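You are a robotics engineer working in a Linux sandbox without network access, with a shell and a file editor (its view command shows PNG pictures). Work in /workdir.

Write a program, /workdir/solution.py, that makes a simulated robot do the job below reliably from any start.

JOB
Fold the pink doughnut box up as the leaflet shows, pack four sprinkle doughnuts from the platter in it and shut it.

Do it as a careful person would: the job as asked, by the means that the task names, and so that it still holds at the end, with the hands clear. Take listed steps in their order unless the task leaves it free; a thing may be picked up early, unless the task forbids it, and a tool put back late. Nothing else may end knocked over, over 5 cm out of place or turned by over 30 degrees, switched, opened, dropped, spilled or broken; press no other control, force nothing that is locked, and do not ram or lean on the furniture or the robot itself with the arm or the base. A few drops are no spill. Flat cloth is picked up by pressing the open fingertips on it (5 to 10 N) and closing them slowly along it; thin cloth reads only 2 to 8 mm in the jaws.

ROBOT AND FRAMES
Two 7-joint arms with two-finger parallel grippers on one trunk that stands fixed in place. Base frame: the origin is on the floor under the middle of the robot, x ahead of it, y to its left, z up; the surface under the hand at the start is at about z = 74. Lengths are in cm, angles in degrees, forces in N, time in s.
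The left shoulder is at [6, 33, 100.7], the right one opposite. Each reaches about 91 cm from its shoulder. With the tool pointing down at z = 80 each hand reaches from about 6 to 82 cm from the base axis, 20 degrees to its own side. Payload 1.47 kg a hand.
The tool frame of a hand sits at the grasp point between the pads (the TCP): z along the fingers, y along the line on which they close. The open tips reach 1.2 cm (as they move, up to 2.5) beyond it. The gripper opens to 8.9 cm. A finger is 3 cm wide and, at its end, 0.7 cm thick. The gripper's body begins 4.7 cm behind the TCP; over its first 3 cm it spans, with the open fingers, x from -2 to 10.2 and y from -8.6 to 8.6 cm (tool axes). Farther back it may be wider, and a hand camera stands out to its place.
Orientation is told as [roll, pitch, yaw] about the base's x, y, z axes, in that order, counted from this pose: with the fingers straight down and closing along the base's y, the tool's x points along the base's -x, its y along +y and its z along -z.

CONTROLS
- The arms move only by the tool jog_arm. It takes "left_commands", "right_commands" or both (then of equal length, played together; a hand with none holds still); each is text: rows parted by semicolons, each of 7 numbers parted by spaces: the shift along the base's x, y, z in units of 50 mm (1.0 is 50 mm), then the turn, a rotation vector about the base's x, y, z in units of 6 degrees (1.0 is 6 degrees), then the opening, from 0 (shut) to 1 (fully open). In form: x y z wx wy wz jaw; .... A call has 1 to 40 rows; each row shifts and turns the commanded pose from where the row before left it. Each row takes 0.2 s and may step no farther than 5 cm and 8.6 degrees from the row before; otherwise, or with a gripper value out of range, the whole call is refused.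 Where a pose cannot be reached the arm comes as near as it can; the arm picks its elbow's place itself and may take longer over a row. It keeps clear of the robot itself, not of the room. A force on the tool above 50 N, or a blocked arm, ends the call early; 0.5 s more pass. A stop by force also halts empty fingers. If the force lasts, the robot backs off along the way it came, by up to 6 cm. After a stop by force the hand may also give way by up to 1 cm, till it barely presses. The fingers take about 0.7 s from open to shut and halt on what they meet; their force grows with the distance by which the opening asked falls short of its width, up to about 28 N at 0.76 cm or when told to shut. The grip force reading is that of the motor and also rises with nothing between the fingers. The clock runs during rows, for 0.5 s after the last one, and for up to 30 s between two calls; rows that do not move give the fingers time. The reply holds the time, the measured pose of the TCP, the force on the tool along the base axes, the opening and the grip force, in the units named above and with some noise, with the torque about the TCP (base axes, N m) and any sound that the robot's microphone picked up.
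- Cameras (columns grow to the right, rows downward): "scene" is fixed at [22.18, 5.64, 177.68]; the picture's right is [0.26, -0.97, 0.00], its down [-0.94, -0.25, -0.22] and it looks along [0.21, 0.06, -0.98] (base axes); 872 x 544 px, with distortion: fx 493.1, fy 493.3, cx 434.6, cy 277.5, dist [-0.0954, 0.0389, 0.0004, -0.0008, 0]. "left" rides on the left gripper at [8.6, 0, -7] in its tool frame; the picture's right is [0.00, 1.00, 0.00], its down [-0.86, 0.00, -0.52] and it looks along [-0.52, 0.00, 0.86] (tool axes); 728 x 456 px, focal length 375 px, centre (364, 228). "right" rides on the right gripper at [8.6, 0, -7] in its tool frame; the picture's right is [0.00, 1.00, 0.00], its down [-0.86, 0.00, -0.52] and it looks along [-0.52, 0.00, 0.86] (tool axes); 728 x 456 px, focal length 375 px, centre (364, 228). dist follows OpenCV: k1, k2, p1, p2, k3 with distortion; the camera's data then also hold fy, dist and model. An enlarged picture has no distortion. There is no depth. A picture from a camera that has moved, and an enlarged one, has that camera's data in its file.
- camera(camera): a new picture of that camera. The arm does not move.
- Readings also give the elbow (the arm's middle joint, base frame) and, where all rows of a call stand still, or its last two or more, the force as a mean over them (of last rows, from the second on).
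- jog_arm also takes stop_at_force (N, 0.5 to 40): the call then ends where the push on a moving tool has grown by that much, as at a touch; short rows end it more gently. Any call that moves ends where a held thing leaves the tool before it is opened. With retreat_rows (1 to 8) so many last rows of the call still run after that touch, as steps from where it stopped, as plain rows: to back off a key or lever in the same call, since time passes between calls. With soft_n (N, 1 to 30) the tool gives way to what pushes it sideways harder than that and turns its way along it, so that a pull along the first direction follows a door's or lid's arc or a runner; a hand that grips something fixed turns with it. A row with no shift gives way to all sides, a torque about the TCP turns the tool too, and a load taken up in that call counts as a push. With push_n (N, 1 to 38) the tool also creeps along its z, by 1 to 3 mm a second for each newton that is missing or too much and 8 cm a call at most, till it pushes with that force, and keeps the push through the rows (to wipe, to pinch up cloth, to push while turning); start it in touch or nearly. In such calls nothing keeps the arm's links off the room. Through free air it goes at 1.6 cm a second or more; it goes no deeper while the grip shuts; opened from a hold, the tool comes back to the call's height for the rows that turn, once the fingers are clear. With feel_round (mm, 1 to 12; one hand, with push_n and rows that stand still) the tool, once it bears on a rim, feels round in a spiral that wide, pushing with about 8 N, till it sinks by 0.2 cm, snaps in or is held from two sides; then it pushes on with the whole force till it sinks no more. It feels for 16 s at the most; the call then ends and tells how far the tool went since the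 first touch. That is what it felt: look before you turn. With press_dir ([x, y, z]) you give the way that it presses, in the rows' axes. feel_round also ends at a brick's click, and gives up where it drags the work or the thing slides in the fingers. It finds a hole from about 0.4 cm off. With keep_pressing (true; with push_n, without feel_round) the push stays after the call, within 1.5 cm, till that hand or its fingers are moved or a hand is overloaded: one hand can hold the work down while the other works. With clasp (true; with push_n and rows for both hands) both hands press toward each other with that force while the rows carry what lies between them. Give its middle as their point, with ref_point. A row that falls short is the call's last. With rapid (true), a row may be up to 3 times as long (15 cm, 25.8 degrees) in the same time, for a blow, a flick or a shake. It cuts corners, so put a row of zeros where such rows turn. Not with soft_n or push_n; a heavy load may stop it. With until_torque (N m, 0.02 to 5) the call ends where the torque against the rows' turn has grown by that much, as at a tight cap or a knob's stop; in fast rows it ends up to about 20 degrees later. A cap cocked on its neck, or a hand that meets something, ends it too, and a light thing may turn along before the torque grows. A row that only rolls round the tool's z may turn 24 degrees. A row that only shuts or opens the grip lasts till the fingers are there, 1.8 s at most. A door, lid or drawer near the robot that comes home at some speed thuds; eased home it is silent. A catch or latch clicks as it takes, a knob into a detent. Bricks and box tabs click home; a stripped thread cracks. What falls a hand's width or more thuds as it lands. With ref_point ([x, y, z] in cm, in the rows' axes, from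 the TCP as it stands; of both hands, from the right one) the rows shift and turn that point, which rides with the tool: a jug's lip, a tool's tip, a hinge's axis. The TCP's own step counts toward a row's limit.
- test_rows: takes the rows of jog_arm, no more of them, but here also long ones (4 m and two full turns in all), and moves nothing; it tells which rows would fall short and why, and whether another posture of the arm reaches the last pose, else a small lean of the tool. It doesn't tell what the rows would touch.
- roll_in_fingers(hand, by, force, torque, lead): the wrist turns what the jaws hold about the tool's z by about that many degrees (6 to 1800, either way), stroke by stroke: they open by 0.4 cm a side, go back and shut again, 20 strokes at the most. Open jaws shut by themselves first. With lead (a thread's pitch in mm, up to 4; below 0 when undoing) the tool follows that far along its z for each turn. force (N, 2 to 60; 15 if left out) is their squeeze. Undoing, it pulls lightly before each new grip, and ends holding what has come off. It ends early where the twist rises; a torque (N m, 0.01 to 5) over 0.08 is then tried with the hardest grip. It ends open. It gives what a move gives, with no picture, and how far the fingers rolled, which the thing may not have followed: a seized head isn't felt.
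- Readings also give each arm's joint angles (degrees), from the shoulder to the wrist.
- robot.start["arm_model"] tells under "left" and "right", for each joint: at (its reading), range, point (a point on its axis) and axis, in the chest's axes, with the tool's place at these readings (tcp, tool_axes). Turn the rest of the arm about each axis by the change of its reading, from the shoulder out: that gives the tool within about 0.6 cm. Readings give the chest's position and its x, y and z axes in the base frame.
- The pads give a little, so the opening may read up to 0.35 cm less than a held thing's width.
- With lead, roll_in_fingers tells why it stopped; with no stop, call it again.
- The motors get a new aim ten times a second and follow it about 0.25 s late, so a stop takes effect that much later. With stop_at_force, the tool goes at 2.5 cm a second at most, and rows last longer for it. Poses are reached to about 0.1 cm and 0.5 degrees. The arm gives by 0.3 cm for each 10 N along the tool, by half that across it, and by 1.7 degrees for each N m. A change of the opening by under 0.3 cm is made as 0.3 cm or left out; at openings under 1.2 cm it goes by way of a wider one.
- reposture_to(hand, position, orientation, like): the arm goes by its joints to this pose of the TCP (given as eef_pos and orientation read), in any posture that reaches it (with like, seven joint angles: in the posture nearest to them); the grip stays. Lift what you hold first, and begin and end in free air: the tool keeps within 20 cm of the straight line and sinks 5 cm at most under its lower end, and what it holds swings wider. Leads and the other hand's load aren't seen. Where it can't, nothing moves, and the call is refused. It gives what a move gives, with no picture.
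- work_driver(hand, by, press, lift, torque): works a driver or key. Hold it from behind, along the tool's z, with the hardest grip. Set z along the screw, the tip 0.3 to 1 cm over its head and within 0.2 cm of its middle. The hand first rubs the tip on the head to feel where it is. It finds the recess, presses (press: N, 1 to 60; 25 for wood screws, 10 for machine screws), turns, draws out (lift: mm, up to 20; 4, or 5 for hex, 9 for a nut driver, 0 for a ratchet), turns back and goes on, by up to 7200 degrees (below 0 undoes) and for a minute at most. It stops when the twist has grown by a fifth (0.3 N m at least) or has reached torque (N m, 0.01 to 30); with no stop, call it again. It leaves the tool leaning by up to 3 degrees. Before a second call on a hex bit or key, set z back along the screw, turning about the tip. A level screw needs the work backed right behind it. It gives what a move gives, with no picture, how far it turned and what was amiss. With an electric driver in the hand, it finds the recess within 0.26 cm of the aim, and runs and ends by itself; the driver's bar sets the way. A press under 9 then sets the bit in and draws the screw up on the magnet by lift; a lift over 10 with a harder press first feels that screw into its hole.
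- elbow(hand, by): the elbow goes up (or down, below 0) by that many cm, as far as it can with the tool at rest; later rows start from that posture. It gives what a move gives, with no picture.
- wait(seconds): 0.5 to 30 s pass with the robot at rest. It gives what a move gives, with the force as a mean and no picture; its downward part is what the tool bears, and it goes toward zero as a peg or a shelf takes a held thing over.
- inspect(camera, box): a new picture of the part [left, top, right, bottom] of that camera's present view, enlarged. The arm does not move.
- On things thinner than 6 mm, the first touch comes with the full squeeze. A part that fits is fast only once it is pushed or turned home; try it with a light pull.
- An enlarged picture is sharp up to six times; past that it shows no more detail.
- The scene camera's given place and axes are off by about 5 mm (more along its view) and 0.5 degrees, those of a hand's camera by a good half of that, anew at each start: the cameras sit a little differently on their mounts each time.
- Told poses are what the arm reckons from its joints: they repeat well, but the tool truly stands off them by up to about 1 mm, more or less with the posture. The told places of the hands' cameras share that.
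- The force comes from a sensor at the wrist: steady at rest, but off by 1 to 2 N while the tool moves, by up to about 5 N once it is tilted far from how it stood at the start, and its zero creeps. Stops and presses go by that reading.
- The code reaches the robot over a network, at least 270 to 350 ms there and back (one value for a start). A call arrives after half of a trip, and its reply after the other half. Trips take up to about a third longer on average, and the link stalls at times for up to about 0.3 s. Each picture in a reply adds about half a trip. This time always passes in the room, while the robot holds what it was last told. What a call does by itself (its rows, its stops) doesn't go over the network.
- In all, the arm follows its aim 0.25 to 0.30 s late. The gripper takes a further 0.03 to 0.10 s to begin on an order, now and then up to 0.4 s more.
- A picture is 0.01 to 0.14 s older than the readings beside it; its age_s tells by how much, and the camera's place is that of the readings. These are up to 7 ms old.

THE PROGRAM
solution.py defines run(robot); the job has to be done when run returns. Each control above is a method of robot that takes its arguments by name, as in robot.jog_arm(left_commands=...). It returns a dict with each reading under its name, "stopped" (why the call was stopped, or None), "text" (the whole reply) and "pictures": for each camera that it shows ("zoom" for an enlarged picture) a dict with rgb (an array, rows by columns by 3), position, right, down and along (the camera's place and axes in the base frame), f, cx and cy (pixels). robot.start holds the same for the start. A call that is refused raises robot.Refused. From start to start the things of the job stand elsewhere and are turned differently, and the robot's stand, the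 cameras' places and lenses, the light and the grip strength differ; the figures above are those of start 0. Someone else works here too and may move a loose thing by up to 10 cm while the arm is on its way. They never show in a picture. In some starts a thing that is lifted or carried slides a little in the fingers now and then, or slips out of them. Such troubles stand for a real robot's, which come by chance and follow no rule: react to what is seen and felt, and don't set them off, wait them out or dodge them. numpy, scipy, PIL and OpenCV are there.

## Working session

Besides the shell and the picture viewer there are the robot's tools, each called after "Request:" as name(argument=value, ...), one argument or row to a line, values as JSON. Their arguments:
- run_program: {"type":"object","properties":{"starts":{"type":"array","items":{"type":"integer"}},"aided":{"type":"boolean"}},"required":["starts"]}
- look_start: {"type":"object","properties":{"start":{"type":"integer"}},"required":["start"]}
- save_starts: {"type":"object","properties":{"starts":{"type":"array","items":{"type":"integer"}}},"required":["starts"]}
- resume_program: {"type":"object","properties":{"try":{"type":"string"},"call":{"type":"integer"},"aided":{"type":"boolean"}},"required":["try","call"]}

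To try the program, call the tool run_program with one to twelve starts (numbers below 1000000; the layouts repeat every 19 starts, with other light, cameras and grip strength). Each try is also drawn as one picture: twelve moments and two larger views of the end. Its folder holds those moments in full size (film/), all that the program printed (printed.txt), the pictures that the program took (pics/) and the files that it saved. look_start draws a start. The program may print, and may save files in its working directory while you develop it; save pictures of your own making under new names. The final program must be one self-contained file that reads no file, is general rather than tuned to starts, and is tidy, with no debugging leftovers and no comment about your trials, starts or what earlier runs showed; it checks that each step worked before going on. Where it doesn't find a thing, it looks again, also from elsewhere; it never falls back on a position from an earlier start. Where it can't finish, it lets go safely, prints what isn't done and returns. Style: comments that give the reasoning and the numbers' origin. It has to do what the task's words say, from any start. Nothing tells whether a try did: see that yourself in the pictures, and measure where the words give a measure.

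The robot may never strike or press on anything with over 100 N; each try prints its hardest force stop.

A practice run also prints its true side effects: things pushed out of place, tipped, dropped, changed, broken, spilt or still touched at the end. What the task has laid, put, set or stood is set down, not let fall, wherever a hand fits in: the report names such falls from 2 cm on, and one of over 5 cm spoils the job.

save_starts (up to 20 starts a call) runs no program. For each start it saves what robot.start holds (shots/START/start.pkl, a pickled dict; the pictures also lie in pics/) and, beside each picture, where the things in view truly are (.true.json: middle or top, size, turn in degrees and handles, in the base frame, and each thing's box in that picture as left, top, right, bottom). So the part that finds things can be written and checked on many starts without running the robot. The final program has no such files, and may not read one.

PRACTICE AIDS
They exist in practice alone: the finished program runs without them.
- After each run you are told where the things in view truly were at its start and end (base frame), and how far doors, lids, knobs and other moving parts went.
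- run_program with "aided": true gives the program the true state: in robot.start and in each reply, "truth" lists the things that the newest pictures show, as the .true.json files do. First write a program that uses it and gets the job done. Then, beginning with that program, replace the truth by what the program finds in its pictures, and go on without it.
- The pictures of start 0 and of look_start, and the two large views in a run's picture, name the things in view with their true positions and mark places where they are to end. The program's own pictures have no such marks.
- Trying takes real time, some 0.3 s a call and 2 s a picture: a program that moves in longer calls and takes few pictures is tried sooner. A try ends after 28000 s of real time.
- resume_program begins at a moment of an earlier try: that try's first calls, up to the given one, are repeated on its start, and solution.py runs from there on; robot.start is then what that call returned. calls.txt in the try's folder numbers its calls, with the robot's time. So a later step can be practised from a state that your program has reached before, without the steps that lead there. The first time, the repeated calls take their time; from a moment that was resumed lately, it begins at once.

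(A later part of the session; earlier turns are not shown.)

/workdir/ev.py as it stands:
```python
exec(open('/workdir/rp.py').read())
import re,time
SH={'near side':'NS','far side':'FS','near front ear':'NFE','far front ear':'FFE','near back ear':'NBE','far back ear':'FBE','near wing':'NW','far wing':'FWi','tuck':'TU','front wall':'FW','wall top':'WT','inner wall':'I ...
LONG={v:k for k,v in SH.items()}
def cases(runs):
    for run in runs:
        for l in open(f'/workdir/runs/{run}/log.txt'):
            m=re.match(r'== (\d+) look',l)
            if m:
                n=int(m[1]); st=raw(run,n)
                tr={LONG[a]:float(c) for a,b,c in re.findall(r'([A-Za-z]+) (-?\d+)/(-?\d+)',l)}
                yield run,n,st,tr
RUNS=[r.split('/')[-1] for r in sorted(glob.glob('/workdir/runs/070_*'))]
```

```bash
cd /workdir && cat prog/a_head.py prog/b_arms.py prog/e_plan.py
```

```text
"""Fold the pink doughnut box, pack four doughnuts into it and shut it.

The blank lies on the table and is first slid to a place that both arms reach.  One hand then
holds it down while the other bends each flap with its shut fingers, in the leaflet's order.
Card springs back, so flaps are bent far beyond where they are to stay.  Between the steps both
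hand cameras look straight down, and a jointed model of the box is fitted to the edges of its pink
faces: that gives the box's place and every flap's angle, and so tells whether a step worked.

Lengths are in cm, angles in degrees, forces in N.  The box's own frame has its origin on the table
under the middle of its floor, v toward the lid, u to the right of v (away from the robot), z up.
"""
from collections import namedtuple
from contextlib import suppress

import cv2
import numpy as np
from scipy.spatial.transform import Rotation

TABLE = 74.0
UP = np.array([0.0, 0.0, 1.0])
HANDS = ("left", "right")


class Snag(Exception):
    """Something did not go as planned; the step is begun again from a fresh look."""


class Slip(Snag):
    """The robot felt something leave its fingers."""


class Short(Snag):
    """A hand fell short of a row, which ends the call for both hands."""


def rot(axis, degrees):
    axis = np.eye(3)["xyz".index(axis)] if isinstance(axis, str) else np.asarray(axis, float)
    return Rotation.from_rotvec(axis / np.linalg.norm(axis) * degrees, degrees=True).as_matrix()


def cos_sin(degrees):
    return np.cos(np.radians(degrees)), np.sin(np.radians(degrees))


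def ramp(value, start, end):
    """0 up to start, 1 from end on, and straight in between."""
    return float(np.clip((value - start) / (end - start), 0, 1))


# ----------------------------------------------------------------------------------- the arms

DOWN = np.diag([-1.0, 1.0, -1.0])      # the tool's axes at orientation [0, 0, 0]
FULL_OPENING = 8.88
TIP = np.array([0, 0, 2.44])           # the end of the shut fingers, in the tool's frame
PAD = 0.62                             # a pad's thickness; it is 3 cm wide
CAMERA = np.array([8.6, 0, -7.0])
CAMERA_TILT = 31                       # the angle between the camera's view and the fingers
# Corners of the shut pads and of the bars behind them, counted from the tip.
FINGERS = np.array([(a * x, b * y, z) for a in (-1, 1) for b in (-1, 1)
                    for x, y, z in ((1.5, PAD, -0.24), (1.5, PAD, -3.44), (0.8, 1.27, -0.94), (0.8, 1.27, -3.44))])
SHOULDER = {"left": np.array([6, 33, 100.7]), "right": np.array([6, -33, 100.7])}
# Each hand's yaw is counted in one full turn from here, which keeps its last joint off its ends.
YAW_FROM = {"left": -35.0, "right": -305.0}
# How the arm yields to a push, fitted to its readings: N cm per radian in each joint, and on top
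# of that cm per N in all directions.
JOINT_STIFFNESS = np.array([9, 12, 10, 8, 5, 8, 3]) * 1e4
TOOL_GIVE = 0.023

# One point of a hand's way.  What is None stays as it is; step is the most cm per 0.2 s row.
Aim = namedtuple("Aim", "position axes opening step", defaults=(None, None, None, None))
PAUSE = [Aim()]


def tool(yaw, lean_u=0, lean_v=0):
    """Fingers down, turned by yaw (0: camera toward the robot), the wrist leaning toward +u, +v."""
    return rot("x", -lean_v) @ rot("y", lean_u) @ rot("z", yaw) @ DOWN


def tip_at(opening):
    """The middle between the fingertips, which swing on links of 5.5 cm as they open."""
    return np.array([0, 0, np.sqrt(5.5 ** 2 - (opening / 2 - 0.893) ** 2) - 2.987])


def lowest_corner(axes):
    """The point of the shut tip that meets a level surface first."""
    return TIP - np.array([1.35, PAD, 0]) * np.clip(axes[2] / 0.05, -1, 1)


def overreach(hand, tips, axes):
    """By how many cm the wrist would be too far from its shoulder, or too near, for these tips.

    The wrist lies 27 cm behind the tip and 7.6 cm off the tool's axis.  The arm is straight with
    it 65 cm from the shoulder and fully folded at 16; some cm are kept from both."""
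    wrist = tips - 27 * axes[:, 2] - SHOULDER[hand]
    along = wrist @ axes[:, 2]
    span = np.hypot(np.sqrt((wrist ** 2).sum(-1) - along ** 2) - 7.6, along)
    return np.maximum(0, np.maximum(span - 62, 21 - span))


def eased(hand, tips, axes, most):
    """The axes, leant toward or away from the shoulder as little as brings all tips within reach."""
    pivot = np.cross(UP, np.mean(tips, 0) - SHOULDER[hand])
    leant = [rot(pivot, lean) @ axes for lean in sorted(range(-most, most + 1, 2), key=abs)]
    return min(leant, key=lambda option: overreach(hand, tips, option).max())


def split_turn(hand, axes):
    """The tool's lean (a level rotation vector) and its yaw; ways are straight in these three."""
    pivot = np.cross(axes[:, 2], UP)
    lean = pivot / (np.linalg.norm(pivot) + 1e-12) * np.degrees(np.arccos(np.clip(-axes[2, 2], -1, 1)))
    level = Rotation.from_rotvec(-lean, degrees=True).as_matrix() @ axes @ DOWN
    yaw = np.degrees(np.arctan2(level[1, 0], level[0, 0]))
    return np.array([lean[0], lean[1], (yaw - YAW_FROM[hand]) % 360 + YAW_FROM[hand]])


def join_turn(turn):
    return Rotation.from_rotvec([turn[0], turn[1], 0], degrees=True).as_matrix() @ tool(turn[2])


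class Arms:
    """Turns ways of absolute poses into the robot's relative rows, and keeps its readings."""

    def __init__(self, robot):
        self.robot, self.reply, self.clicks = robot, robot.start, 0
        self.opening = {hand: robot.start[hand + "_gripper_width"] for hand in HANDS}
        self.aim = {hand: self.pose(hand) for hand in HANDS}

    def pose(self, hand):
        turn = Rotation.from_euler("xyz", self.reply[hand + "_orientation"], degrees=True)
        return np.array(self.reply[hand + "_eef_pos"], float), turn.as_matrix() @ DOWN

    def point(self, hand, on_tool=TIP):
        position, axes = self.pose(hand)
        return position + axes @ on_tool

    def force(self, hand):
        return np.array(self.reply[hand + "_contact_force"], float)

    def give(self, hand, on_tool):
        """How far the aim must lie beyond this point of the tool for each N that it is to exert."""
        model, start = self.robot.start["arm_model"][hand], self.robot.start
        R, t = np.transpose(start["chest axes"]), np.array(start["chest position"], float)
        point, slopes = self.point(hand, on_tool), []
        for at, now, pivot, axis in zip(model["at"], self.reply[hand + "_joint angles"], model["point"], model["axis"]):
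            slopes.append(np.cross(R @ axis, point - (R @ pivot + t)))
            Q = rot(axis, now - at)
            R, t = R @ Q, t + R @ (pivot - Q @ pivot)
        slopes = np.transpose(slopes)
        return slopes / JOINT_STIFFNESS @ slopes.T + TOOL_GIVE * np.eye(3)

    def rows(self, hand, way, step):
        """The way in rows of (position, axes, opening), none turning by more than 8 degrees."""
        (position, axes), opening, rows = self.aim[hand], self.opening[hand], []
        for aim in way:
            goal = position if aim.position is None else np.asarray(aim.position, float)
            first, last = (split_turn(hand, a) for a in (axes, axes if aim.axes is None else aim.axes))
            opening = opening if aim.opening is None else aim.opening
            turn = np.linalg.norm(last - first) + 0.3 * np.linalg.norm((last - first)[:2])
            count = int(max(np.linalg.norm(goal - position) / (aim.step or step), turn / 8) - 1e-6) + 1
            rows += [(position + (goal - position) * k, join_turn(first + (last - first) * k), opening)
                     for k in np.arange(1, count + 1) / count]
            position, axes = rows[-1][:2]
        return rows

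    def move(self, ways, step=3.0, **options):
        """Lead the hands along their ways, together.  Returns whether the call stopped at a touch
        that was asked for; any other stop is a Snag."""
        rows = {hand: self.rows(hand, way, step) for hand, way in ways.items()}
        count = max(map(len, rows.values()))
        for first in range(0, count, 40):
            commands = {}
            for hand, own in rows.items():
                lines = []
                for position, axes, opening in (own + own[-1:] * count)[first:min(first + 40, count)]:
                    turn = Rotation.from_matrix(axes @ self.aim[hand][1].T).as_rotvec(degrees=True)
                    numbers = (*(position - self.aim[hand][0]) / 5, *turn / 6, min(1, opening / FULL_OPENING))
                    lines.append(" ".join("%.5f" % n for n in numbers))
                    self.aim[hand], self.opening[hand] = (position, axes), opening
                commands[hand + "_commands"] = ";".join(lines)
            try:
                self.reply = self.robot.jog_arm(**commands, **options)
            except self.robot.Refused as refusal:
                self.settle(rows)
                raise Snag(str(refusal)) from None
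            text, stopped = self.reply["text"], self.reply["stopped"]
            self.clicks += sum(line.count("click") for line in text.split("\n") if line.startswith("heard"))
            short = [line for line in text.split("\n") if "out of reach" in line]
            if stopped or short:
                self.settle(HANDS if stopped else rows)
            if stopped and "stop_at_force" in options and "changed" in str(stopped):
                return True
            if stopped:
                raise (Slip if "left the tool" in str(stopped) else Snag)(stopped)
            if short:
                raise Short(short[0])
        return False

    def settle(self, hands):
        """After a stop the robot goes on from where the hands are, not from where they were sent."""
        for hand in hands:
            self.aim[hand] = self.pose(hand)

    def travel(self, ways):
        """A quick move high above the table, where a cm or two short does no harm."""
        try:
            self.move({hand: way + PAUSE * 2 for hand, way in ways.items()}, step=4)
        except Short:
            for hand, way in ways.items():
                with suppress(Short):
                    self.move({hand: way[-1:] + PAUSE * 2}, step=4)

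    def touch(self, hand, goal, force):
        """Creep toward the goal till the tool meets something; returns whether it did."""
        return self.move({hand: [goal]}, step=0.2, stop_at_force=force)

    def lower(self, goals):
        """Go down where the way should be clear.  6 N is above what moving adds to the reading."""
        if self.move({hand: [goal] for hand, goal in goals.items()}, step=0.5, stop_at_force=6):
            raise Snag("something is in the way of the fingers")

    def rise(self, heights):
        """Lift the tips straight up to these heights above the table: gently, as they may be pressing,
        and by turns if the hands are in each other's way."""
        def below(hand):
            return TABLE + heights[hand] - self.point(hand)[2]
        for hands in (HANDS, ["right"], ["left"], ["right"]):
            ways = {hand: [Aim(self.pose(hand)[0] + 0.2 * UP, step=0.6), Aim(self.pose(hand)[0] + below(hand) * UP)]
                    for hand in hands if hand in heights and below(hand) > 1.5}
            if ways:
                with suppress(Snag):
                    self.move(ways)
        if max(map(below, heights)) > 4:
            raise Snag("a hand does not come up")

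    def keep_elbow_out(self):
        """A far turn of the left hand swings its elbow in, where the right arm has to reach across."""
        if self.reply["left_elbow"][1] < SHOULDER["left"][1] - 9:
            with suppress(self.robot.Refused):
                self.reply = self.robot.elbow(hand="left", by=15)

    def take_posture(self, hand, aim):
        """Go to the aim with the elbow up and the last joint in the middle of what the job needs."""
        orientation = Rotation.from_matrix(aim.axes @ DOWN).as_euler("xyz", degrees=True)
        try:
            self.reply = self.robot.reposture_to(hand=hand, position=aim.position.tolist(),
                                                 orientation=orientation.tolist(), like=[0, -5, 0, 100, 0, 75, -90])
        except self.robot.Refused as refusal:
            raise Snag(str(refusal)) from None
        self.settle([hand])


# ----------------------------------------------------------------- where the hands and box stand

# A hand's place on the box: the spot (u, v) of its tip and its axes, both in the box's frame.  The
# two hands lean away from each other and turn their cameras away from each other's fingers.
Post = namedtuple("Post", "hand spot axes")
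# A flat flap: a point of its crease, the worker at its free edge, and the hand that holds the blank
# in line with the worker's push so that it does not turn.  At the end of its stroke the worker
# leans back by so many degrees, to stay off the flap's face and off the holder.
Flap = namedtuple("Flap", "crease worker holder lean_back")
FLAPS = {
    "far side": Flap((SIDE_U, 0), Post("left", (SIDE_EDGE, 0), tool(90, 0, 20)),
                     Post("right", (-4, 0), tool(-90, -22, -12)), 15),
    "near side": Flap((-SIDE_U, 0), Post("right", (-SIDE_EDGE, 0), tool(-90, 0, -20)),
                      Post("left", (4, 0), tool(180, 11, 15)), 27),
    "front wall": Flap((-4.2, -WALL_V), Post("right", (-4.2, -19.15), tool(-180, -10)),     # by a tab's end
                       Post("left", (0, 4), tool(270, 0, 15)), 0),
    "far wing": Flap((LID_U, 21), Post("left", (WING_EDGE, 21), tool(270, 0, 15)),
                     Post("right", (-2.5, 21), tool(-20, -8, -25)), 15),
    "near wing": Flap((-LID_U, 21), Post("right", (-WING_EDGE, 21), tool(-90, 0, -20)),
                      Post("left", (2.5, 21), tool(180, 15, 15)), 27),
    "tuck": Flap((0, TUCK_V), Post("left", (0, TUCK_V + TUCK), tool(180)),
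                 Post("right", (0, 18), tool(-160, 0, -25)), 15),
}
# For the ears at each end of the sides: the sign of v, the worker and the holder.
EARS = {"back": (1, Post("left", (0, 12), tool(90, 0, 5)), Post("right", (0, -13), tool(-90, 0, -20))),
        "front": (-1, Post("right", (0, -9), tool(-90, 0, -5)), Post("left", (0, 18), tool(90, 0, 20)))}
# To slide the box: each hand's axes (in the base frame, since it does not turn with the box) and
# the spots on which it may bear, the longest lever first, each with the panel that must lie flat.
# The lid may overhang the table's edge, so the left hand has more to choose from.
SLIDERS = {"left": (tool(270, 0, 10), [("tuck", (0, 30.5))]
                    + [("lid", (u, v)) for v in (26.5, 21, 16, 11) for u in (0, 5, -5)]),
           "right": (tool(-90, 0, -10), [("front wall", (0, -10.7)), ("front wall", (0, -5)), ("floor", (0, 0))])}
WALL_HOLDER, WALL_HEIGHT = Post("right", (0, -7.75), tool(-180, 0, -35)), WALL + CARD
TUCK_PUSHER = Post("right", (0, -13), tool(-180, 0, -42))      # leant so far that only its tip meets the tuck
# The doughnuts' places, 1.5 cm apart, each with the yaw at which the open fingers fit beside it.
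SLOTS = [((3.15, 3.3), -135), ((-3.15, 3.3), -45), ((3.15, -3.0), -45), ((-3.15, -3.0), -135)]
BODY_CLEAR = 13                        # tips at this height pass over the tray, the platter and the flaps
LID_CLEAR = 24                         # and at this one over the raised lid
EASE = 12                              # the lean that a hand may add for reach, where leaning does no harm

# What the box's place must allow: these flaps, and these further posts with their cm of slack
# (the wrist comes 5.5 cm nearer with the full added lean).
Stage = namedtuple("Stage", "flaps posts")
TRAY_STAGE = Stage(("far side", "near side", "front wall"),
                   [(worker._replace(spot=(u, worker.spot[1])), 5.5)
                    for _, worker, _ in EARS.values() for u in (-12, 12)])
LID_STAGE = Stage(("far wing", "near wing", "tuck"), [(Post("right", spot, tool(0)), 0) for spot, _ in SLOTS])


def placed(places, spots):
    """Where these spots (u, v) of the box lie with the box at each of the places (x, y, yaw)."""
    places, spots = np.asarray(places, float)[..., None, :], np.asarray(spots, float)
    c, s = cos_sin(places[..., 2])
    x = places[..., 0] + c * spots[:, 0] - s * spots[:, 1]
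    y = places[..., 1] + s * spots[:, 0] + c * spots[:, 1]
    return np.stack([x, y, np.full_like(x, TABLE)], -1)


def awkwardness(places, carton, room, stage):
    """The sum of the squares of the cm by which each place lacks room or reach for the stage."""
    outline = carton.to_box(carton.rim()[::6])[:, :2]
    fingers, posts = [], list(stage.posts)
    for flap in (FLAPS[name] for name in stage.flaps):
        outward = np.sign(np.subtract(flap.worker.spot, flap.crease))
        fingers += [flap.worker.spot + 2.3 * outward + k * outward[::-1] for k in (-3, 0, 3)]
        posts += [(flap.worker, 0), (flap.holder, 4)]
    fingers = placed(places, fingers)
    lacks = [2.0 - room.clearance(placed(places, outline)).min(-1), 1.5 - room.clearance(fingers).min(-1),
             room.edge + 0.5 - fingers[..., 0].min(-1)]
    lacks += [overreach(post.hand, placed(places, [post.spot])[:, 0] + height * UP, post.axes) - slack
              for post, slack in posts for height in (0, BODY_CLEAR)]
    return (np.maximum(0, lacks) ** 2).sum(0)


def best_place(carton, room, stage):
    """A place that suits the stage, not far off and toward the middle of the arms' common reach.
    Beyond 8 degrees of yaw the wrists run out of turn."""
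    places = np.stack(np.meshgrid(np.arange(36, 62), np.arange(-10, 38), np.arange(-8, 9, 4)), -1).reshape(-1, 3)
    places = np.vstack([places, (*carton.place[:2], np.clip(carton.place[2], -8, 8))])
    distance = np.linalg.norm((places - carton.place) * (1, 1, 0.2), axis=1)
    off_middle = np.linalg.norm((places - (47, 17, 0)) * (1, 0.6, 0.5), axis=1)
    return places[(awkwardness(places, carton, room, stage) + 0.02 * distance + 0.004 * off_middle ** 2).argmin()]


def slide_path(carton, room, goal):
    """Places on a way to the goal that keeps the box off other things: two legs with the best bend."""
    outline = carton.to_box(carton.rim()[::6])[:, :2]
    shifts = np.stack(np.meshgrid(np.arange(-12, 13, 3), np.arange(-12, 13, 3), (-0.5, 0, 0.5)), -1).reshape(-1, 1, 3)
    bend = (carton.place + goal) / 2 + shifts * (1, 1, goal[2] - carton.place[2])
    k = np.linspace(0, 1, 16)[1:, None]
    paths = np.concatenate([carton.place + k * (bend - carton.place), bend + k * (goal - bend)], 1)
    lack = np.maximum(0, 1.0 - room.clearance(placed(paths, outline)).min(-1))
    overhang = np.maximum(0, room.edge + 6 - paths[..., 0])
    cost = (lack ** 2 + overhang ** 2).sum(1) + 0.1 * np.linalg.norm(shifts[:, 0], axis=1)
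    return paths[cost.argmin()]


def slide_posts(hand, carton, room, path):
    """Those of the hand's posts that lie flat and uncovered, on the table and within reach all along the path."""
    (upright, choices), posts = SLIDERS[hand], []
    for panel, spot in choices:
        track = placed([carton.place, *path], [spot])[:, 0]
        tips = np.vstack([track, track[0] + BODY_CLEAR * UP])
        axes = eased(hand, tips, upright, 26)
        flat = carton.frames()[panel][0][2, 2] > cos_sin(5)[0]
        covered = carton.cast(track[0] + UP, UP[None])[0][0] < np.inf
        if flat and not covered and track[:, 0].min() > room.edge + 2 and overreach(hand, tips, axes).max() < 0.5:
            posts.append(Post(hand, spot, carton.axes.T @ axes))
    return posts


def grasp_yaw(spot, others, carton, liking):
    """The right hand's yaw at which its open fingers best clear other doughnuts and the box's walls.

    Over this range of yaws the camera stays on the robot's side, away from the leaflet."""
    fingers = np.array([(x, side * y, 0) for side in (-1, 1) for x, y in ((-1.5, 3.5), (0, 4.1), (1.5, 3.5), (0, 2.9))])

    def cost(yaw):
        points = np.r_[spot, TABLE] + fingers @ tool(yaw).T
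        gaps = [np.abs((np.abs(carton.to_box(points)[:, :2]) - 7.7).max(1)).min() - 0.3]
        gaps += [np.linalg.norm(points[:, :2] - other, axis=1).min() - DOUGHNUT_RADIUS for other in others]
        return max(0, 1.2 - min(gaps)) + 0.001 * abs(yaw - liking)
    return min(range(-150, 1, 15), key=cost)
```

```bash
cd /workdir && cat prog/c_model.py prog/d_vision.py
```

```text
# ------------------------------------------------------------------------------------ the box

# The blank's measures, taken from pictures of it lying flat.  Creases lie at half the thickness.
CARD = 0.31
SIDE_U, SIDE_EDGE = 7.65, 12.77
EAR_V, EAR_END = 7.82, 13.78
WALL_V, WALL = 8.15, 5.11              # the front and back walls' creases, and their height
WALL_TOP, INNER_EDGE = 0.66, 18.95
LID_U, LID_LENGTH = 7.28, 15.3
WING_EDGE, TUCK = 11.52, 4.35
LID_V = WALL_V + WALL
TUCK_V = LID_V + LID_LENGTH
SIDES = {1: "far", -1: "near"}         # by the sign of u


def blank_panels():
    """name: (the panel that it hangs on, its convex outline, which begins with its crease)."""
    def across(v0, u0, v1, u1):
        return [(-u0, v0), (u0, v0), (u1, v1), (-u1, v1)]
    inner = LID_V + WALL_TOP
    panels = {
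        "floor": (None, across(-WALL_V, SIDE_U, WALL_V, SIDE_U)),
        "front wall": ("floor", across(-WALL_V, 7.83, -LID_V, 7.83)),
        "wall top": ("front wall", across(-LID_V, 7.83, -inner, 7.83)),
        "inner wall": ("wall top", across(-inner, 7.4, -INNER_EDGE, 7.1)),
        "back wall": ("floor", across(WALL_V, SIDE_U, LID_V, SIDE_U)),
        "lid": ("back wall", across(LID_V, LID_U, TUCK_V, LID_U)),
        "tuck": ("lid", across(TUCK_V, 6.7, TUCK_V + TUCK, 5.55)),
    }
    side = [(SIDE_U, EAR_V), (SIDE_U, -EAR_V), (SIDE_EDGE, -EAR_V), (SIDE_EDGE, EAR_V)]
    ear = [(7.98, EAR_V), (12.58, EAR_V), (12.58, 11.7), (11.5, EAR_END), (7.98, EAR_END)]
    wing = [(LID_U, 28.0), (LID_U, 13.95), (8.1, 14.1), (9.0, 14.7), (9.9, 15.7), (10.8, 17.1),
            (WING_EDGE, 18.7), (WING_EDGE, 26.3)]
    for su, at in SIDES.items():
        panels[at + " side"] = ("floor", np.multiply(side, (su, 1)))
        panels[at + " back ear"] = (at + " side", np.multiply(ear, (su, 1)))
        panels[at + " front ear"] = (at + " side", np.multiply(ear, (su, -1)))
        panels[at + " wing"] = ("lid", np.multiply(wing, (su, 1)))
    return {name: (parent, np.array(outline, float)) for name, (parent, outline) in panels.items()}


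class Panel:
    """One flat piece of the blank as a convex slab, in the coordinates of the flat blank."""

    def __init__(self, name, panels):
        self.parent, outline = panels[name]
        self.corners = np.c_[outline, np.full(len(outline), CARD / 2)]
        steps = np.roll(self.corners, -1, 0) - self.corners
        lengths = np.linalg.norm(steps, axis=1)
        along = steps / lengths[:, None]
        sense = np.sign(np.cross(along[0], along[1])[2])
        self.axis = sense * along[0]                    # a positive turn about it folds upward
        outward = sense * np.cross(along, UP)
        self.normals = np.vstack([UP, -UP, outward])
        self.offsets = np.r_[CARD, 0, (outward * self.corners).sum(1)]
        # Faces and creases are pink; a cut edge shows the board's white and black flutes.
        creases = [outline[0]] + [o[0] for parent, o in panels.values() if parent == name]
        creased = (np.abs(outward[:, :2] @ np.transpose(creases) - self.offsets[2:, None]) < 0.01).any(1)
        self.pink = np.r_[True, True, creased & (np.arange(len(outline)) == 0 if len(creases) == 1 else True)]
        # Points every 0.5 cm along the rims of both faces, for finding edges in pictures.
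        rim = [(corner + t * d + dz * UP, d) for corner, d, length in zip(self.corners, along, lengths)
               for t in np.linspace(0.3, length - 0.3, max(1, int(length / 0.5))) for dz in (-CARD / 2, CARD / 2)]
        self.rim, self.rim_along = np.array(rim).transpose(1, 0, 2)


PANELS = {name: Panel(name, blank_panels()) for name in blank_panels()}
RIM_PANEL = np.concatenate([np.full(len(p.rim), i) for i, p in enumerate(PANELS.values())])


def family(name):
    """The panel and all that hang on it."""
    return [name] + [kin for child, panel in PANELS.items() if panel.parent == name for kin in family(child)]


class Carton:
    """Where the box is (x, y, yaw) and how far each crease is bent."""

    def __init__(self, place, bends=None):
        self.place = np.array(place, float)
        self.bends = {name: 0.0 for name in PANELS} | dict(bends or {})
        self.origin, self.axes = np.array([*self.place[:2], TABLE]), rot("z", self.place[2])

    def bent(self, bends):
        return Carton(self.place, self.bends | bends)

    def moved(self, place):
        return Carton(place, self.bends)

    def to_base(self, points):
        return self.origin + np.asarray(points, float) @ self.axes.T

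    def to_box(self, points):
        return (np.asarray(points, float) - self.origin) @ self.axes

    def frames(self):
        """For each panel (R, t): its point p of the flat blank is now at R p + t."""
        frames = {None: (self.axes, self.origin)}
        for name, panel in PANELS.items():
            R, t = frames[panel.parent]
            Q = rot(panel.axis, self.bends[name])
            frames[name] = (R @ Q, t + R @ (panel.corners[0] - Q @ panel.corners[0]))
        del frames[None]
        return frames

    def rim(self):
        return np.vstack([PANELS[name].rim @ R.T + t for name, (R, t) in self.frames().items()])

    def rim_along(self):
        return np.vstack([PANELS[name].rim_along @ R.T for name, (R, _) in self.frames().items()])

    def cast(self, eye, rays):
        """How far each ray gets before it meets the box, and whether it meets pink there."""
        depth, pink = np.full(len(rays), np.inf), np.zeros(len(rays), bool)
        for name, (R, t) in self.frames().items():
            panel = PANELS[name]
            slope = rays @ (R @ panel.normals.T) + 1e-12
            reach = (panel.offsets - panel.normals @ (R.T @ (eye - t))) / slope
            entering = np.where(slope < 0, reach, -np.inf)
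            enter, leave = entering.max(1), np.where(slope > 0, reach, np.inf).min(1)
            first = (enter < leave) & (enter > 0) & (enter < depth)
            depth[first], pink[first] = enter[first], panel.pink[entering[first].argmax(1)]
        return depth, pink


# ------------------------------------------------------------------------------------- seeing

def disc(radius):
    size = 2 * int(round(radius)) + 1
    return cv2.getStructuringElement(cv2.MORPH_ELLIPSE, (size, size))


def sample(image, pixels):
    """The image's values at these pixel positions; NaN outside it."""
    flat = np.asarray(pixels, np.float32).reshape(-1, pixels.shape[-2], 2)
    return cv2.remap(image, flat[..., 0], flat[..., 1], cv2.INTER_LINEAR, borderValue=np.nan).reshape(pixels.shape[:-1])


class View:
    """A hand camera's picture, with its colours told apart."""

    def __init__(self, hand, picture, wood=None):
        self.hand = hand
        self.told = (np.array(picture["position"], float),
                     Rotation.from_matrix(np.transpose([picture[k] for k in ("right", "down", "along")])).as_matrix())
        self.f, self.centre = picture["f"], np.array([picture["cx"], picture["cy"]]) - 0.5
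        self.mount(np.zeros(6))
        # Two shares of the brightness that shadows hardly change.  Against the wooden table, pink
        # card has 0.13 more magenta and white things have 0.12 less yellow, whatever the light's
        # cast; so both are counted from the wood as this camera sees it.  The 30 calms dark pixels.
        r, g, b = cv2.GaussianBlur(picture["rgb"].astype(np.float32), (0, 0), 0.7).transpose(2, 0, 1)
        self.brightness = total = r + g + b + 30
        magenta, yellow = (r + b - 2 * g) / total, (r - b) / total
        table = (yellow > 0.19) & (magenta < 0.06)
        self.wood = wood or ((np.median(magenta[table]), np.median(yellow[table])) if table.any() else (-0.01, 0.24))
        self.pink = (magenta - np.float32(self.wood[0])) / np.float32(0.13)
        self.yellow = (yellow - np.float32(self.wood[1])) / np.float32(0.12) + 1
        # Wide black patches are fingers: what lies behind them is not known.
        black = ((total < 190) & (self.pink < 0.5)).astype(np.uint8)
        hidden = cv2.dilate(cv2.morphologyEx(black, cv2.MORPH_OPEN, disc(6)), disc(4)) > 0
        self.pink[hidden] = self.yellow[hidden] = np.nan

    def mount(self, error):
        """Apply the camera's mounting error: a shift and a turn, both in its own axes."""
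        position, axes = self.told
        self.eye = position + axes @ error[:3]
        self.axes = axes @ Rotation.from_rotvec(error[3:], degrees=True).as_matrix()
        return self

    def project(self, points):
        local = (points - self.eye) @ self.axes
        return self.centre + self.f * local[..., :2] / np.maximum(local[..., 2:], 0.1)

    def rays(self, pixels):
        rays = np.c_[(pixels - self.centre) / self.f, np.ones(len(pixels))] @ self.axes.T
        return rays / np.linalg.norm(rays, axis=1, keepdims=True)

    def pink_edges(self, carton, among=None):
        """Rim points at which this view should show pink ending: their numbers, their pixels
        and the picture's direction from pink to not pink."""
        points, along = carton.rim(), carton.rim_along()
        pixels = self.project(points)
        ids = np.flatnonzero(np.isfinite(sample(self.pink, pixels)) & (True if among is None else among))
        points, pixels = points[ids], pixels[ids]
        across = (self.project(points + 0.05 * along[ids]) - pixels)[:, ::-1] * (1, -1)
        across /= np.linalg.norm(across, axis=1, keepdims=True) + 1e-9
        probes = np.vstack([pixels + k * across for k in (-2.5, -0.4, 0.4, 2.5)])
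        depth, pink = (a.reshape(4, -1) for a in carton.cast(self.eye, self.rays(probes)))
        sense = pink[0].astype(int) + pink[1] - pink[2] - pink[3]
        keep = (np.abs(sense) == 2) & (depth[1:3].min(0) > np.linalg.norm(points - self.eye, axis=1) - 0.5)
        return ids[keep], pixels[keep], across[keep] * np.sign(sense[keep])[:, None]

    def edge_offsets(self, pixels, across, reach):
        """How many pixels from each expected edge the nearest real one lies (inf: none within
        reach, NaN: hidden)."""
        steps = np.arange(-reach - 1, reach + 1.01, 0.5)
        level = sample(self.pink, pixels[:, None] + steps[:, None] * across[:, None]) - 0.5
        before, after = level[:, :-1], level[:, 1:]
        falls = (before > 0) & (after <= 0)
        offsets = np.where(falls, steps[:-1] + 0.5 * before / np.where(falls, before - after, 1), np.inf)
        nearest = offsets[np.arange(len(offsets)), np.abs(offsets).argmin(1)]
        return np.where(np.isnan(level[:, np.abs(steps) <= 2]).any(1), np.nan, nearest)


def fit_edges(build, guess, spread, reaches):
    """Robust least squares that lays the model's pink edges on those of the pictures.

    build(x) gives the carton and its views for the parameters x; spread says how far each of
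    them may be off the guess.  Each round searches less far (reaches, in pixels)."""
    x, spread = np.array(guess, float), np.asarray(spread, float)
    for reach in reaches:
        carton, views = build(x)
        marks = []
        for view in views:
            ids, pixels, across = view.pink_edges(carton)
            offsets = view.edge_offsets(pixels, across, reach) if len(ids) else np.zeros(0)
            found = np.isfinite(offsets)
            marks.append((ids[found], across[found], (pixels * across).sum(1)[found] + offsets[found]))

        def misses(x):
            carton, views = build(x)
            rim = carton.rim()
            return np.concatenate([(view.project(rim[ids]) * across).sum(1) - seen
                                   for view, (ids, across, seen) in zip(views, marks)])
        miss = misses(x)
        slopes = np.transpose([(misses(x + 0.01 * unit) - miss) / 0.01 for unit in np.eye(len(x))])
        step = np.zeros(len(x))
        for _ in range(6):
            weighed = slopes.T / (1 + ((miss + slopes @ step) / (0.25 * reach)) ** 2)
            step = -np.linalg.solve(weighed @ slopes + np.diag(spread ** -2),
                                    weighed @ miss + (x - guess) / spread ** 2)
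        x += step
    return x


def fit_carton(views, carton, loose=(), reaches=(20, 12, 6, 3, 3)):
    """The carton's place, and the angles of the loose creases, from a near guess."""
    def build(x):
        return Carton(x[:3], carton.bends | dict(zip(loose, x[3:]))), views
    guess = np.r_[carton.place, [carton.bends[name] for name in loose]]
    return build(fit_edges(build, guess, [2, 2, 5] + [5] * len(loose), reaches))[0]


def count_edges(views, carton, names, within):
    """How many of these panels' expected edge points the pictures show within so many pixels,
    and how many they should show."""
    among = np.isin(RIM_PANEL, [list(PANELS).index(name) for name in names])
    hits = total = 0
    for view in views:
        ids, pixels, across = view.pink_edges(carton, among)
        if len(ids):
            offsets = view.edge_offsets(pixels, across, within)
            hits, total = hits + (np.abs(offsets) < within).sum(), total + (~np.isnan(offsets)).sum()
    return hits, total


def agreement(views, carton, names=PANELS, within=2):
    hits, total = count_edges(views, carton, names, within)
    return hits / (total + 2)


def likeliest(views, cartons):
    return max(cartons, key=lambda carton: agreement(views, carton, within=3))


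def measure(views, carton, loose):
    """The carton's place and the angles of the loose creases.

    From above, a flap at 40 degrees has its long edge just where a flat one has it.  So unless
    nearly all of a flap's edges fit closely, every angle is tried for it and for what it carries."""
    carton = fit_carton(views, fit_carton(views, carton), loose)
    for name in (name for name in PANELS if name in loose):
        def score(option, within=1.5):
            hits, total = count_edges(views, option, family(name), within)
            return hits - 0.25 * total
        if agreement(views, carton, [name], within=1.5) < 0.85:
            options = [carton.bent({name: angle}) for angle in range(-84 if name.endswith("ear") else 0, 125, 2)]
            best = [max(options, key=lambda option: score(option, within)) for within in (1.5, 3)]
            carton = max([carton] + [fit_carton(views, option, loose, (6, 3, 3)) for option in best], key=score)
    return carton


def fit_mounts(views, carton):
    """Each hand camera's mounting error, from views of the resting blank from several sides.

    The error turns with the hand while the blank stays, which tells the two apart.  The spreads
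    are those that the cameras are said to have."""
    def build(x):
        errors = dict(zip(HANDS, x[3:].reshape(2, 6)))
        return carton.moved(x[:3]), [view.mount(errors[view.hand]) for view in views]
    x = fit_edges(build, np.r_[carton.place, np.zeros(12)], [2, 2, 5] + [0.3] * 12, (16, 10, 5, 3, 3))
    return build(x)[0], dict(zip(HANDS, x[3:].reshape(2, 6)))


class Plan:
    """A patch of the table seen from straight above: rows run along x, columns along y."""

    def __init__(self, corner, size, cell):
        self.corner, self.cell = np.array(corner, float), cell
        self.shape = tuple(int(length / cell) for length in size)
        self.points = self.corner + cell * np.indices(self.shape).transpose(1, 2, 0)

    def cells(self, points):
        """Where points of the base frame lie in a layer, as OpenCV's (column, row)."""
        return ((points[..., :2] - self.corner) / self.cell)[..., ::-1]

    def layer(self, view, image, height):
        """The view's image laid onto the level plane at this height above the table."""
        return sample(image, view.project(np.dstack([self.points, np.full(self.shape, TABLE + height)])))


WORKTOP = Plan((0, -60), (105, 145), 0.5)


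def footprint(plan, carton):
    """The cells that the box covers."""
    cover = np.zeros(plan.shape, np.uint8)
    for name, (R, t) in carton.frames().items():
        corners = np.round(plan.cells(PANELS[name].corners @ R.T + t) * 16).astype(np.int32)
        cv2.fillConvexPoly(cover, corners, 1, shift=4)
    return cover


def search_carton(views, bends, yaws):
    """The place at which the box's footprint best covers pink, with no pink round it."""
    layers = np.array([WORKTOP.layer(view, view.pink, CARD) for view in views])
    pink = np.nansum(2 * layers.clip(0, 1) - 1, 0) / np.maximum(1, np.isfinite(layers).sum(0))
    around = Plan((-37, -37), (74.5, 74.5), WORKTOP.cell)
    half = around.shape[0] // 2
    pink = np.pad(pink.astype(np.float32), half)
    best = (-np.inf, None)
    for yaw in yaws:
        cover = footprint(around, Carton((0, 0, yaw), bends))
        template = 2.0 * cover - cv2.dilate(cover, disc(5))
        _, score, _, (column, row) = cv2.minMaxLoc(cv2.matchTemplate(pink, template.astype(np.float32), cv2.TM_CCORR))
        middle = WORKTOP.points[min(row, WORKTOP.shape[0] - 1), min(column, WORKTOP.shape[1] - 1)]
        best = max(best, (score, (*middle, yaw)))
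    return Carton(best[1], bends)


def locate(views, bends, yaws, loose):
    """Find the box anywhere.  A raised lid misleads the search by some cm along the box, so the fit
    is begun at several places."""
    rough = search_carton(views, bends, yaws)
    starts = [rough.moved(rough.place + shift * rough.axes[:, 1]) for shift in range(-6, 7, 2)]
    return measure(views, likeliest(views, [fit_carton(views, start, reaches=(16, 8, 4)) for start in starts]), loose)


class Room:
    """What the survey shows of the table: its near edge and the distance to all that stands on it."""

    def __init__(self, views, carton):
        layers = np.array([WORKTOP.layer(view, np.maximum(view.yellow, view.pink), 0) for view in views])
        seen = np.isfinite(layers).any(0)
        own = cv2.dilate(footprint(WORKTOP, carton), disc(1)) > 0
        # Bare wood in every view that shows the spot.  Opening and closing drop specks and the
        # box's own cut edges; doughnuts and the leaflet's pink drawings are islands apart.
        free = ((seen & ~(layers < 0.5).any(0)) | own).astype(np.uint8)
        free = cv2.morphologyEx(free | (self.near_box(carton, views) & seen), cv2.MORPH_OPEN, disc(2))
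        labels = cv2.connectedComponents(free)[1]
        free = labels == np.bincount(labels[own]).argmax()
        x = WORKTOP.points[:, 0, 0]
        first = free.argmax(0)
        ends = free.any(0) & seen[np.maximum(first - 2, 0), np.arange(len(first))]
        self.edge = float(np.median(x[first[ends]])) if ends.any() else float(x[first[free.any(0)]].min())
        blocked = (seen & ~free & (x[:, None] > self.edge + 2)).astype(np.uint8)
        blocked = cv2.morphologyEx(blocked, cv2.MORPH_OPEN, disc(2))
        self.distance = WORKTOP.cell * (cv2.distanceTransform(1 - blocked, cv2.DIST_L2, 5)
                                        - cv2.distanceTransform(blocked, cv2.DIST_L2, 5))

    @staticmethod
    def near_box(carton, views):
        """The cells that the box's raised flaps hide from any of the views."""
        cover = np.zeros(WORKTOP.shape, np.uint8)
        rim = carton.rim()
        rim = rim[rim[:, 2] > TABLE + 1]
        for view in views:
            shadow = view.eye + (rim - view.eye) * ((view.eye[2] - TABLE) / (view.eye[2] - rim[:, 2:]))
            for column, row in np.round(WORKTOP.cells(shadow)).astype(int):
                cv2.circle(cover, (int(column), int(row)), 1, 1, -1)
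        return cover

    def clearance(self, points):
        cells = np.round(WORKTOP.cells(points)).astype(int)
        return self.distance[cells[..., 1].clip(0, WORKTOP.shape[0] - 1), cells[..., 0].clip(0, WORKTOP.shape[1] - 1)]


DOUGHNUT_RADIUS = 2.42
PLATTER_FLOOR = 0.6
DOUGHNUT_MIDDLE = PLATTER_FLOOR + 1.1


def dough(view):
    """1 where the picture shows doughnut, 0 elsewhere: their yellow reads 1.8, wood's 1.3 at most."""
    return np.clip((view.yellow - 1.25) / 0.25, 0, 1)


def ground_under(view, spot):
    """The height of what the doughnut lies on, told by the colour round it: table, card or platter."""
    ring = np.r_[spot, TABLE] + (DOUGHNUT_RADIUS + 0.8) * np.transpose([*cos_sin(np.arange(0, 360, 10)), np.zeros(36)])
    pink, yellow = (sample(image, view.project(ring)) for image in (view.pink, view.yellow))
    counts = [(np.abs(yellow - 1) < 0.3).sum(), (pink > 0.5).sum(), ((yellow < 0.6) & (pink < 0.5)).sum()]
    return (0, CARD, PLATTER_FLOOR)[np.argmax(counts)]


def shows_sprinkles(view, point):
    """Sprinkles vary the brightness round the point by 5 to 8 %, a doughnut's underside by under 2."""
    fine, coarse = (cv2.GaussianBlur(view.brightness, (0, 0), sigma) for sigma in (1, 4))
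    patch = point + np.stack(np.meshgrid(*[np.linspace(-1.1, 1.1, 23)] * 2, [0]), -1).reshape(-1, 3)
    return np.median(sample(np.abs(fine / coarse - 1), view.project(patch))) > 0.03


def find_doughnuts(views):
    """The middles (x, y) of the doughnuts that the views show whole, the best seen first."""
    found = []
    for view in views:
        plan = Plan(view.eye[:2] - 45, (90, 90), 0.15)
        layer = plan.layer(view, dough(view), DOUGHNUT_MIDDLE)
        layer, seen = np.nan_to_num(layer), np.isfinite(layer).astype(np.float32)
        kernel = disc(DOUGHNUT_RADIUS / plan.cell).astype(np.float32)
        share, whole = (cv2.filter2D(image, -1, kernel / kernel.sum()) for image in (layer, seen))
        while share.max() > 0.55:
            row, column = np.unravel_index(share.argmax(), share.shape)
            spot = plan.points[row, column]
            for _ in range(3):
                weight = layer * (np.linalg.norm(plan.points - spot, axis=2) < DOUGHNUT_RADIUS + 0.4)
                spot = np.tensordot(weight, plan.points, 2) / weight.sum()
            if whole[row, column] > 0.9:
                found.append((np.linalg.norm(spot - view.eye[:2]), spot))
            cv2.circle(share, (int(column), int(row)), int(3.6 / plan.cell), 0, -1)
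    spots = []
    for _, spot in sorted(found, key=lambda item: item[0]):
        if all(np.linalg.norm(spot - other) > 3 for other in spots):
            spots.append(spot)
    return spots
```

```bash
cd /workdir && cat /tmp/t6.py; echo ------; cat dev_tail.py; echo ------; cat ed.py; echo -----; cat shove.py; echo ----; cat rp.py; nproc
```

```text
exec(open('/workdir/ev.py').read())
def measure2(views, carton, loose):
    carton = fit_carton(views, fit_carton(views, carton), loose)
    for name in (name for name in PANELS if name in loose):
        def score(option, within=1.5):
            hits, total = count_edges(views, option, family(name), within)
            return hits - 0.25 * total
        if agreement(views, carton, [name], within=1.5) < 0.85:
            options = [carton.bent({name: angle}) for angle in range(-84 if name.endswith("ear") else 0, 125, 2)]
            best = [max(options, key=lambda option: score(option, within)) for within in (1.5, 3)]
            carton = max([carton] + [fit_carton(views, option, loose, (6, 3, 3)) for option in best], key=score)
    return carton
import collections
part=int(sys.argv[1]); bad=collections.Counter(); N=collections.Counter(); T=collections.Counter()
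extra=[('076_start20011',274,38),('076_start20011',301,47),('076_start20011',328,47),('076_start20011',355,47)]
def test(tag,vs,c,tr,starts):
    for g in starts:
        for f in (measure,measure2):
            t0=time.time(); m=f(vs,c.bent(g),list(tr)); T[f.__name__]+=time.time()-t0
            err={SH[k]:round(m.bends[k]-tr[k]) for k in tr if abs(m.bends[k]-tr[k])>5}
            N[f.__name__]+=1
            if err: bad[f.__name__]+=1; print(tag,f.__name__,'from',{SH[k]:v for k,v in g.items()},'true',{SH[k]:round(tr[k]) for k in tr if SH[k] in err},'err',err,flush=True)
if part==0:
    R=Replay('076_start20011'); st=raw('076_start20011',255); cams=[int(l.split()[0]) for l in open(f'/workdir/runs/076_start20011/calls.txt') if l.split()[-1]=='camera']
    for run,call,a in extra:
        i=cams.index(call)-1; test(call,[R.view(i),R.view(i+1)],Carton(st['place'],st['bends']),{'near wing':a},[{'near wing':x} for x in (0,92)])
for run,n,st,tr in cases(RUNS[part::2]+(['077_start20011'] if part else [])):
    c=Carton(st['place'],st['bends']); vs=views(run,[n-1,n],st); tag=run[4:]+':%d'%n
    if not tr and c.bends['far side']==0: test(tag,vs,c,{'far side':0,'far back ear':0,'far front ear':0},[{'far side':90,'far back ear':-35,'far front ear':-35}])
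    elif not tr and c.bends['far wing']==0:
        for k,a in (('far wing',92),('near wing',92),('tuck',56)): test(tag,vs,c,{k:0},[{k:a}])
    elif len(tr)==1: k=next(iter(tr)); test(tag,vs,c,tr,[{k:a} for a in (0,56 if k=='tuck' else 92)])
    elif 'lid' in tr: test(tag,vs,c,{k:c.bends[k] for k in tr if k!='tuck' or tr['lid']<50}|{} if tr['lid']<50 else tr|{'tuck':c.bends['tuck']},[{}])
    elif tr: test(tag,vs,c,tr,[{},{k:91 for k in tr}])
print(N,bad,T)
------


# ---- dev only
import pickle, time, os, traceback
np.set_printoptions(suppress=True,precision=2,linewidth=200)
TN={'near side':'left side','far side':'right side','near front ear':'left front ear','far front ear':'right front ear','near back ear':'left back ear','far back ear':'right back ear','near wing':'left lid wing','far wing':'right lid wing','tuck':'lid flap'}
SH={'near side':'NS','far side':'FS','near front ear':'NFE','far front ear':'FFE','near back ear':'NBE','far back ear':'FBE','near wing':'NW','far wing':'FWi','tuck':'TU','front wall':'FW','wall top':'WT','inner wall':'IW','back wall':'BW','lid':'LID'}
class Spy:
    def __init__(s,robot):
        s.r=robot; s.T={}; s.n=CALL0; s.log=open('log.txt','w'); s.last={}; s.start=robot.start; s.Refused=robot.Refused; s.upd(robot.start); s.pics=[]; s.dn=[]
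        if 'arm_model' not in s.start: s.start=dict(s.start,arm_model=pickle.load(open('/workdir/shots/3/start.pkl','rb'))['arm_model'])
    def upd(s,r):
        for t in r.get('truth',[]): s.T[t['name'].replace('pink doughnut box ','')]=t
        s.dn=[t['centre'] for t in r.get('truth',[]) if t['name']=='sprinkle doughnut']
    def bends(s): return {n:s.T.get(TN.get(n,n),{}).get('now',0) for n in SH}
    def __getattr__(s,name):
        def call(**kw):
            import sys
            f=sys._getframe(1); who=[]
            while f and len(who)<3:
                if f.f_code.co_name not in('move','<listcomp>','<lambda>','act','until','wrapped'): who.append(f.f_code.co_name)
                f=f.f_back
            r=getattr(s.r,name)(**kw); s.n+=1; s.upd(r); out='%d %s'%(s.n,'<'.join(who))
            if name=='camera':
                p=dict(r['pictures'][kw['camera']]); p['rgb']=cv2.imencode('.png',p['rgb'])[1]
                pickle.dump(dict(n=s.n,hand=kw['camera'],pic=p,truth=dict(s.T),who=who),open('v%03d.pkl'%s.n,'wb'))
            elif JOB and JOB[0].carton:
                c=JOB[0].carton
                for h in HANDS:
                    if h+'_commands' in kw:
                        R=Rotation.from_euler('xyz',r[h+'_orientation'],degrees=True).as_matrix()@DOWN
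                        out+=' %s%s F%s w%.1f'%(h[0],c.to_box(r[h+'_eef_pos']+R@tip_at(r[h+'_gripper_width'])).round(2 if 'edge' in who[0] or 'lift' in who[0] else 1),(r[h+'_contact_force']@c.axes).round(0),r[h+'_gripper_width'])
                        if r[h+'_finger_force']>0.6 and r[h+'_gripper_width']>.2: out+=' g%.1f'%r[h+'_finger_force']
                    elif np.linalg.norm(r[h+'_contact_force'])>5: out+=' (%sF%s)'%(h[0],(r[h+'_contact_force']@c.axes).round(0))
            if name=='jog_arm' and (who[0]=='hold' or 'meet' in r['text'] or 'limit' in str(r['stopped'])):
                print('J',s.n,*[h[0]+str(np.round(r[h+'_joint angles']).astype(int))+str(np.round(r[h+'_elbow']).astype(int)) for h in HANDS],file=s.log)
            b=s.T.get('pink doughnut box')
            now={SH[k]:round(v) for k,v in s.bends().items()}
            if b: now['box']=(*b['centre'][:2],b['yaw'],b['tilt'])
            out+=' '+' '.join('%s%s'%(k,v) for k,v in now.items() if v!=s.last.get(k,0) and (k!='box' or 'box' not in s.last or np.abs(np.subtract(v,s.last[k])).max()>.15))
            if 'box' in now and 'box' in s.last and np.abs(np.subtract(now['box'],s.last['box'])).max()<=.15: now['box']=s.last['box']
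            s.last=now
            extra=[l[:110] for l in r['text'].split('\n') if name!='camera' and not l.startswith(('clock','stops so','left_','right_','chest','left joints allow','right joints allow'))]
            print(out.replace('. ',' ').replace('.]',']').replace('  ',' '),' | '.join(extra),file=s.log,flush=True)
            return r
        return call
JOB=[]
def _wrap(name):
    f=getattr(Bench,name)
    def wrapped(self,*a,**k):
        r=f(self,*a,**k); s=self.robot; c=self.carton; tb=s.bends(); b=s.T.get('pink doughnut box')
        loose=a[0] if a else ()
        line='== %d %s %s'%(s.n,name,c.place.round(1))+(' err%s'%(c.place-[*b['centre'][:2],b['yaw']]).round(1) if b else '')
        line+=' '+' '.join('%s %.0f/%.0f'%(SH[n],c.bends[n],tb[n]) for n in loose)
        line+=' ag%.2f'%agreement(r,c) if r else ' edge%.1f dn%d'%(self.room.edge,len(self.doughnuts))
        print(line,file=s.log,flush=True)
        pickle.dump(dict(place=c.place,bends=c.bends,mounts=self.mounts,wood=self.wood,room=(self.room.edge,self.room.distance),doughnuts=self.doughnuts,headroom=self.headroom),open('s%03d.pkl'%s.n,'wb'))
        return r
    setattr(Bench,name,wrapped)
_wrap('look'); _wrap('survey')
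_init=Bench.__init__
def _i(self,robot): _init(self,robot); JOB[:]=[self]
Bench.__init__=_i
_print=print
def print(*a,**k):
    _print(*a,**k)
    if 'file' not in k and JOB: _print('!!',*a,file=JOB[0].robot.log,flush=True)
_run=run
def run(robot):
    global CALL0,RESUME,STEPS
    if 'TABLE_R' in globals(): _,CALL0,RESUME,STEPS=min(TABLE_R,key=lambda e:abs(e[0]-robot.start['clock']))
    spy=Spy(robot); t=time.time()
    try:
        if not RESUME: _run(spy)
        else:
            j=Job(spy); st=pickle.load(open(RESUME,'rb'))
            j.carton=Carton(st['place'],st['bends']); j.mounts=st['mounts']; j.wood=st['wood']; j.doughnuts=st['doughnuts']; j.headroom=st['headroom']
            j.stage=LID_STAGE if CALL0>200 else TRAY_STAGE; j.room=Room.__new__(Room); j.room.edge,j.room.distance=st['room']
            for step in STEPS: eval('j.'+step+('' if '(' in step else '()'))
    except Exception: print(traceback.format_exc()[-700:])
    print('calls',spy.n,'real %.0f'%(time.time()-t),{SH[k]:round(v) for k,v in spy.bends().items()})
------
def sub(path,*pairs):
    s=open(path).read()
    for old,new in zip(pairs[::2],pairs[1::2]):
        if isinstance(old,tuple):
            i=s.index(old[0]); j=s.index(old[1],i); s=s[:i]+new+s[j:]
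        else:
            assert s.count(old)==1,(s.count(old),old); s=s.replace(old,new)
    open(path,'w').write(s)
-----

# dev only: the robot itself shifts the box and then forgets that it did
def _shove(self,tag):
    if not hasattr(self,'rng'): self.rng=np.random.default_rng(int(abs(self.robot.start['left_eef_pos'][0])*1000+abs(self.robot.start['right_eef_pos'][1])*10)+SEED); self.last=-99
    if self.robot.n-self.last<60 or self.rng.random()>CHANCE.get(tag,0.22): return
    old=self.carton; outline=old.to_box(old.rim()[::6])[:,:2]
    for _ in range(200):
        d=np.r_[self.rng.uniform(3,10)*np.array(cos_sin(self.rng.uniform(0,360))),self.rng.uniform(-10,10)]
        path=np.linspace(old.place,old.place+d,12)[1:]
        if self.room.clearance(placed(path,outline)).min()>1.5 and path[-1][0]>self.room.edge+11 and slide_posts('right',old,self.room,path): break
    else: return
    print('SHOVE',tag,self.robot.n,d.round(1),{SH[k]:round(v) for k,v in old.bends.items() if abs(v)>3})
    self.part()
    try: self.slide(path)
    except Snag as s: print('(shove snag)',s)
    self.part(); self.carton=old; self.last=self.robot.n
    self.raise_cameras({hand: old.to_base((0, v, max(28, self.headroom[hand] + 12))) for hand, v in (("left", 20), ("right", -4))},old.place[2])
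_ap=Bench.approach
def approach(self,*posts):
    import sys
    _shove(self,sys._getframe(1).f_code.co_name); return _ap(self,*posts)
Bench.approach=approach
_ld=Job.loose_doughnuts
def loose_doughnuts(self): _shove(self,'pack'); return _ld(self)
Job.loose_doughnuts=loose_doughnuts
SEED=0; CHANCE={'tilt_lid':.4,'stand_lid':.35,'pack':.15}
----
exec(open('/workdir/pt.py').read())
from PIL import Image
def files(run): return sorted(glob.glob(f'/workdir/runs/{run}/pics/*.png'))
def hand_of(f): return f.split('_')[-1][:-4]
class Replay:
    def __init__(s,run):
        s.fs=[f for f in files(run) if hand_of(f) in HANDS and not f.split('/')[-1].startswith('000')]
        s.wood={}; s.mounts={h:np.zeros(6) for h in HANDS}
        for i in range(4): s.view(i)
        pat=''.join(hand_of(f)[0] for f in s.fs); s.pat=pat
        k=pat.find('lrlllrrr'); vs=[s.view(i) for i in range(k,k+8)]
        e=vs[0].eye,vs[1].eye; d=(e[0]-e[1])[:2]; yaw=np.degrees(np.arctan2(d[1],d[0]))-90
        c=Carton((*(e[1][:2]+d/6),yaw)); s.c0,s.mounts=fit_mounts(vs,fit_carton(vs,c)); s.k=k
    def view(s,i):
        f=s.fs[i]; p=json.load(open(f[:-3]+'json')); p['rgb']=np.array(Image.open(f).convert('RGB')); h=hand_of(f)
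        v=View(h,p,s.wood.get(h)); s.wood[h]=v.wood; v.raw=p['rgb']; return v.mount(s.mounts[h])
    def looks(s):
        out=[]
        for i in range(len(s.fs)-1):
            if s.pat[i:i+2]=='lr':
                a,b=(json.load(open(s.fs[j][:-3]+'json')) for j in (i,i+1))
                if a['along'][2]<-.995 and b['along'][2]<-.995 and abs(np.hypot(*np.subtract(a['position'],b['position'])[:2])-24)<1:
                    d=np.subtract(a['position'],b['position'])[:2]
                    out.append((i,(*(np.array(b['position'][:2])+d/6),np.degrees(np.arctan2(d[1],d[0]))-90)))
        return out
SHUT={n:90. for n in PANELS if n!='floor'}|{'back wall':88,'lid':92,'tuck':87}
2
```

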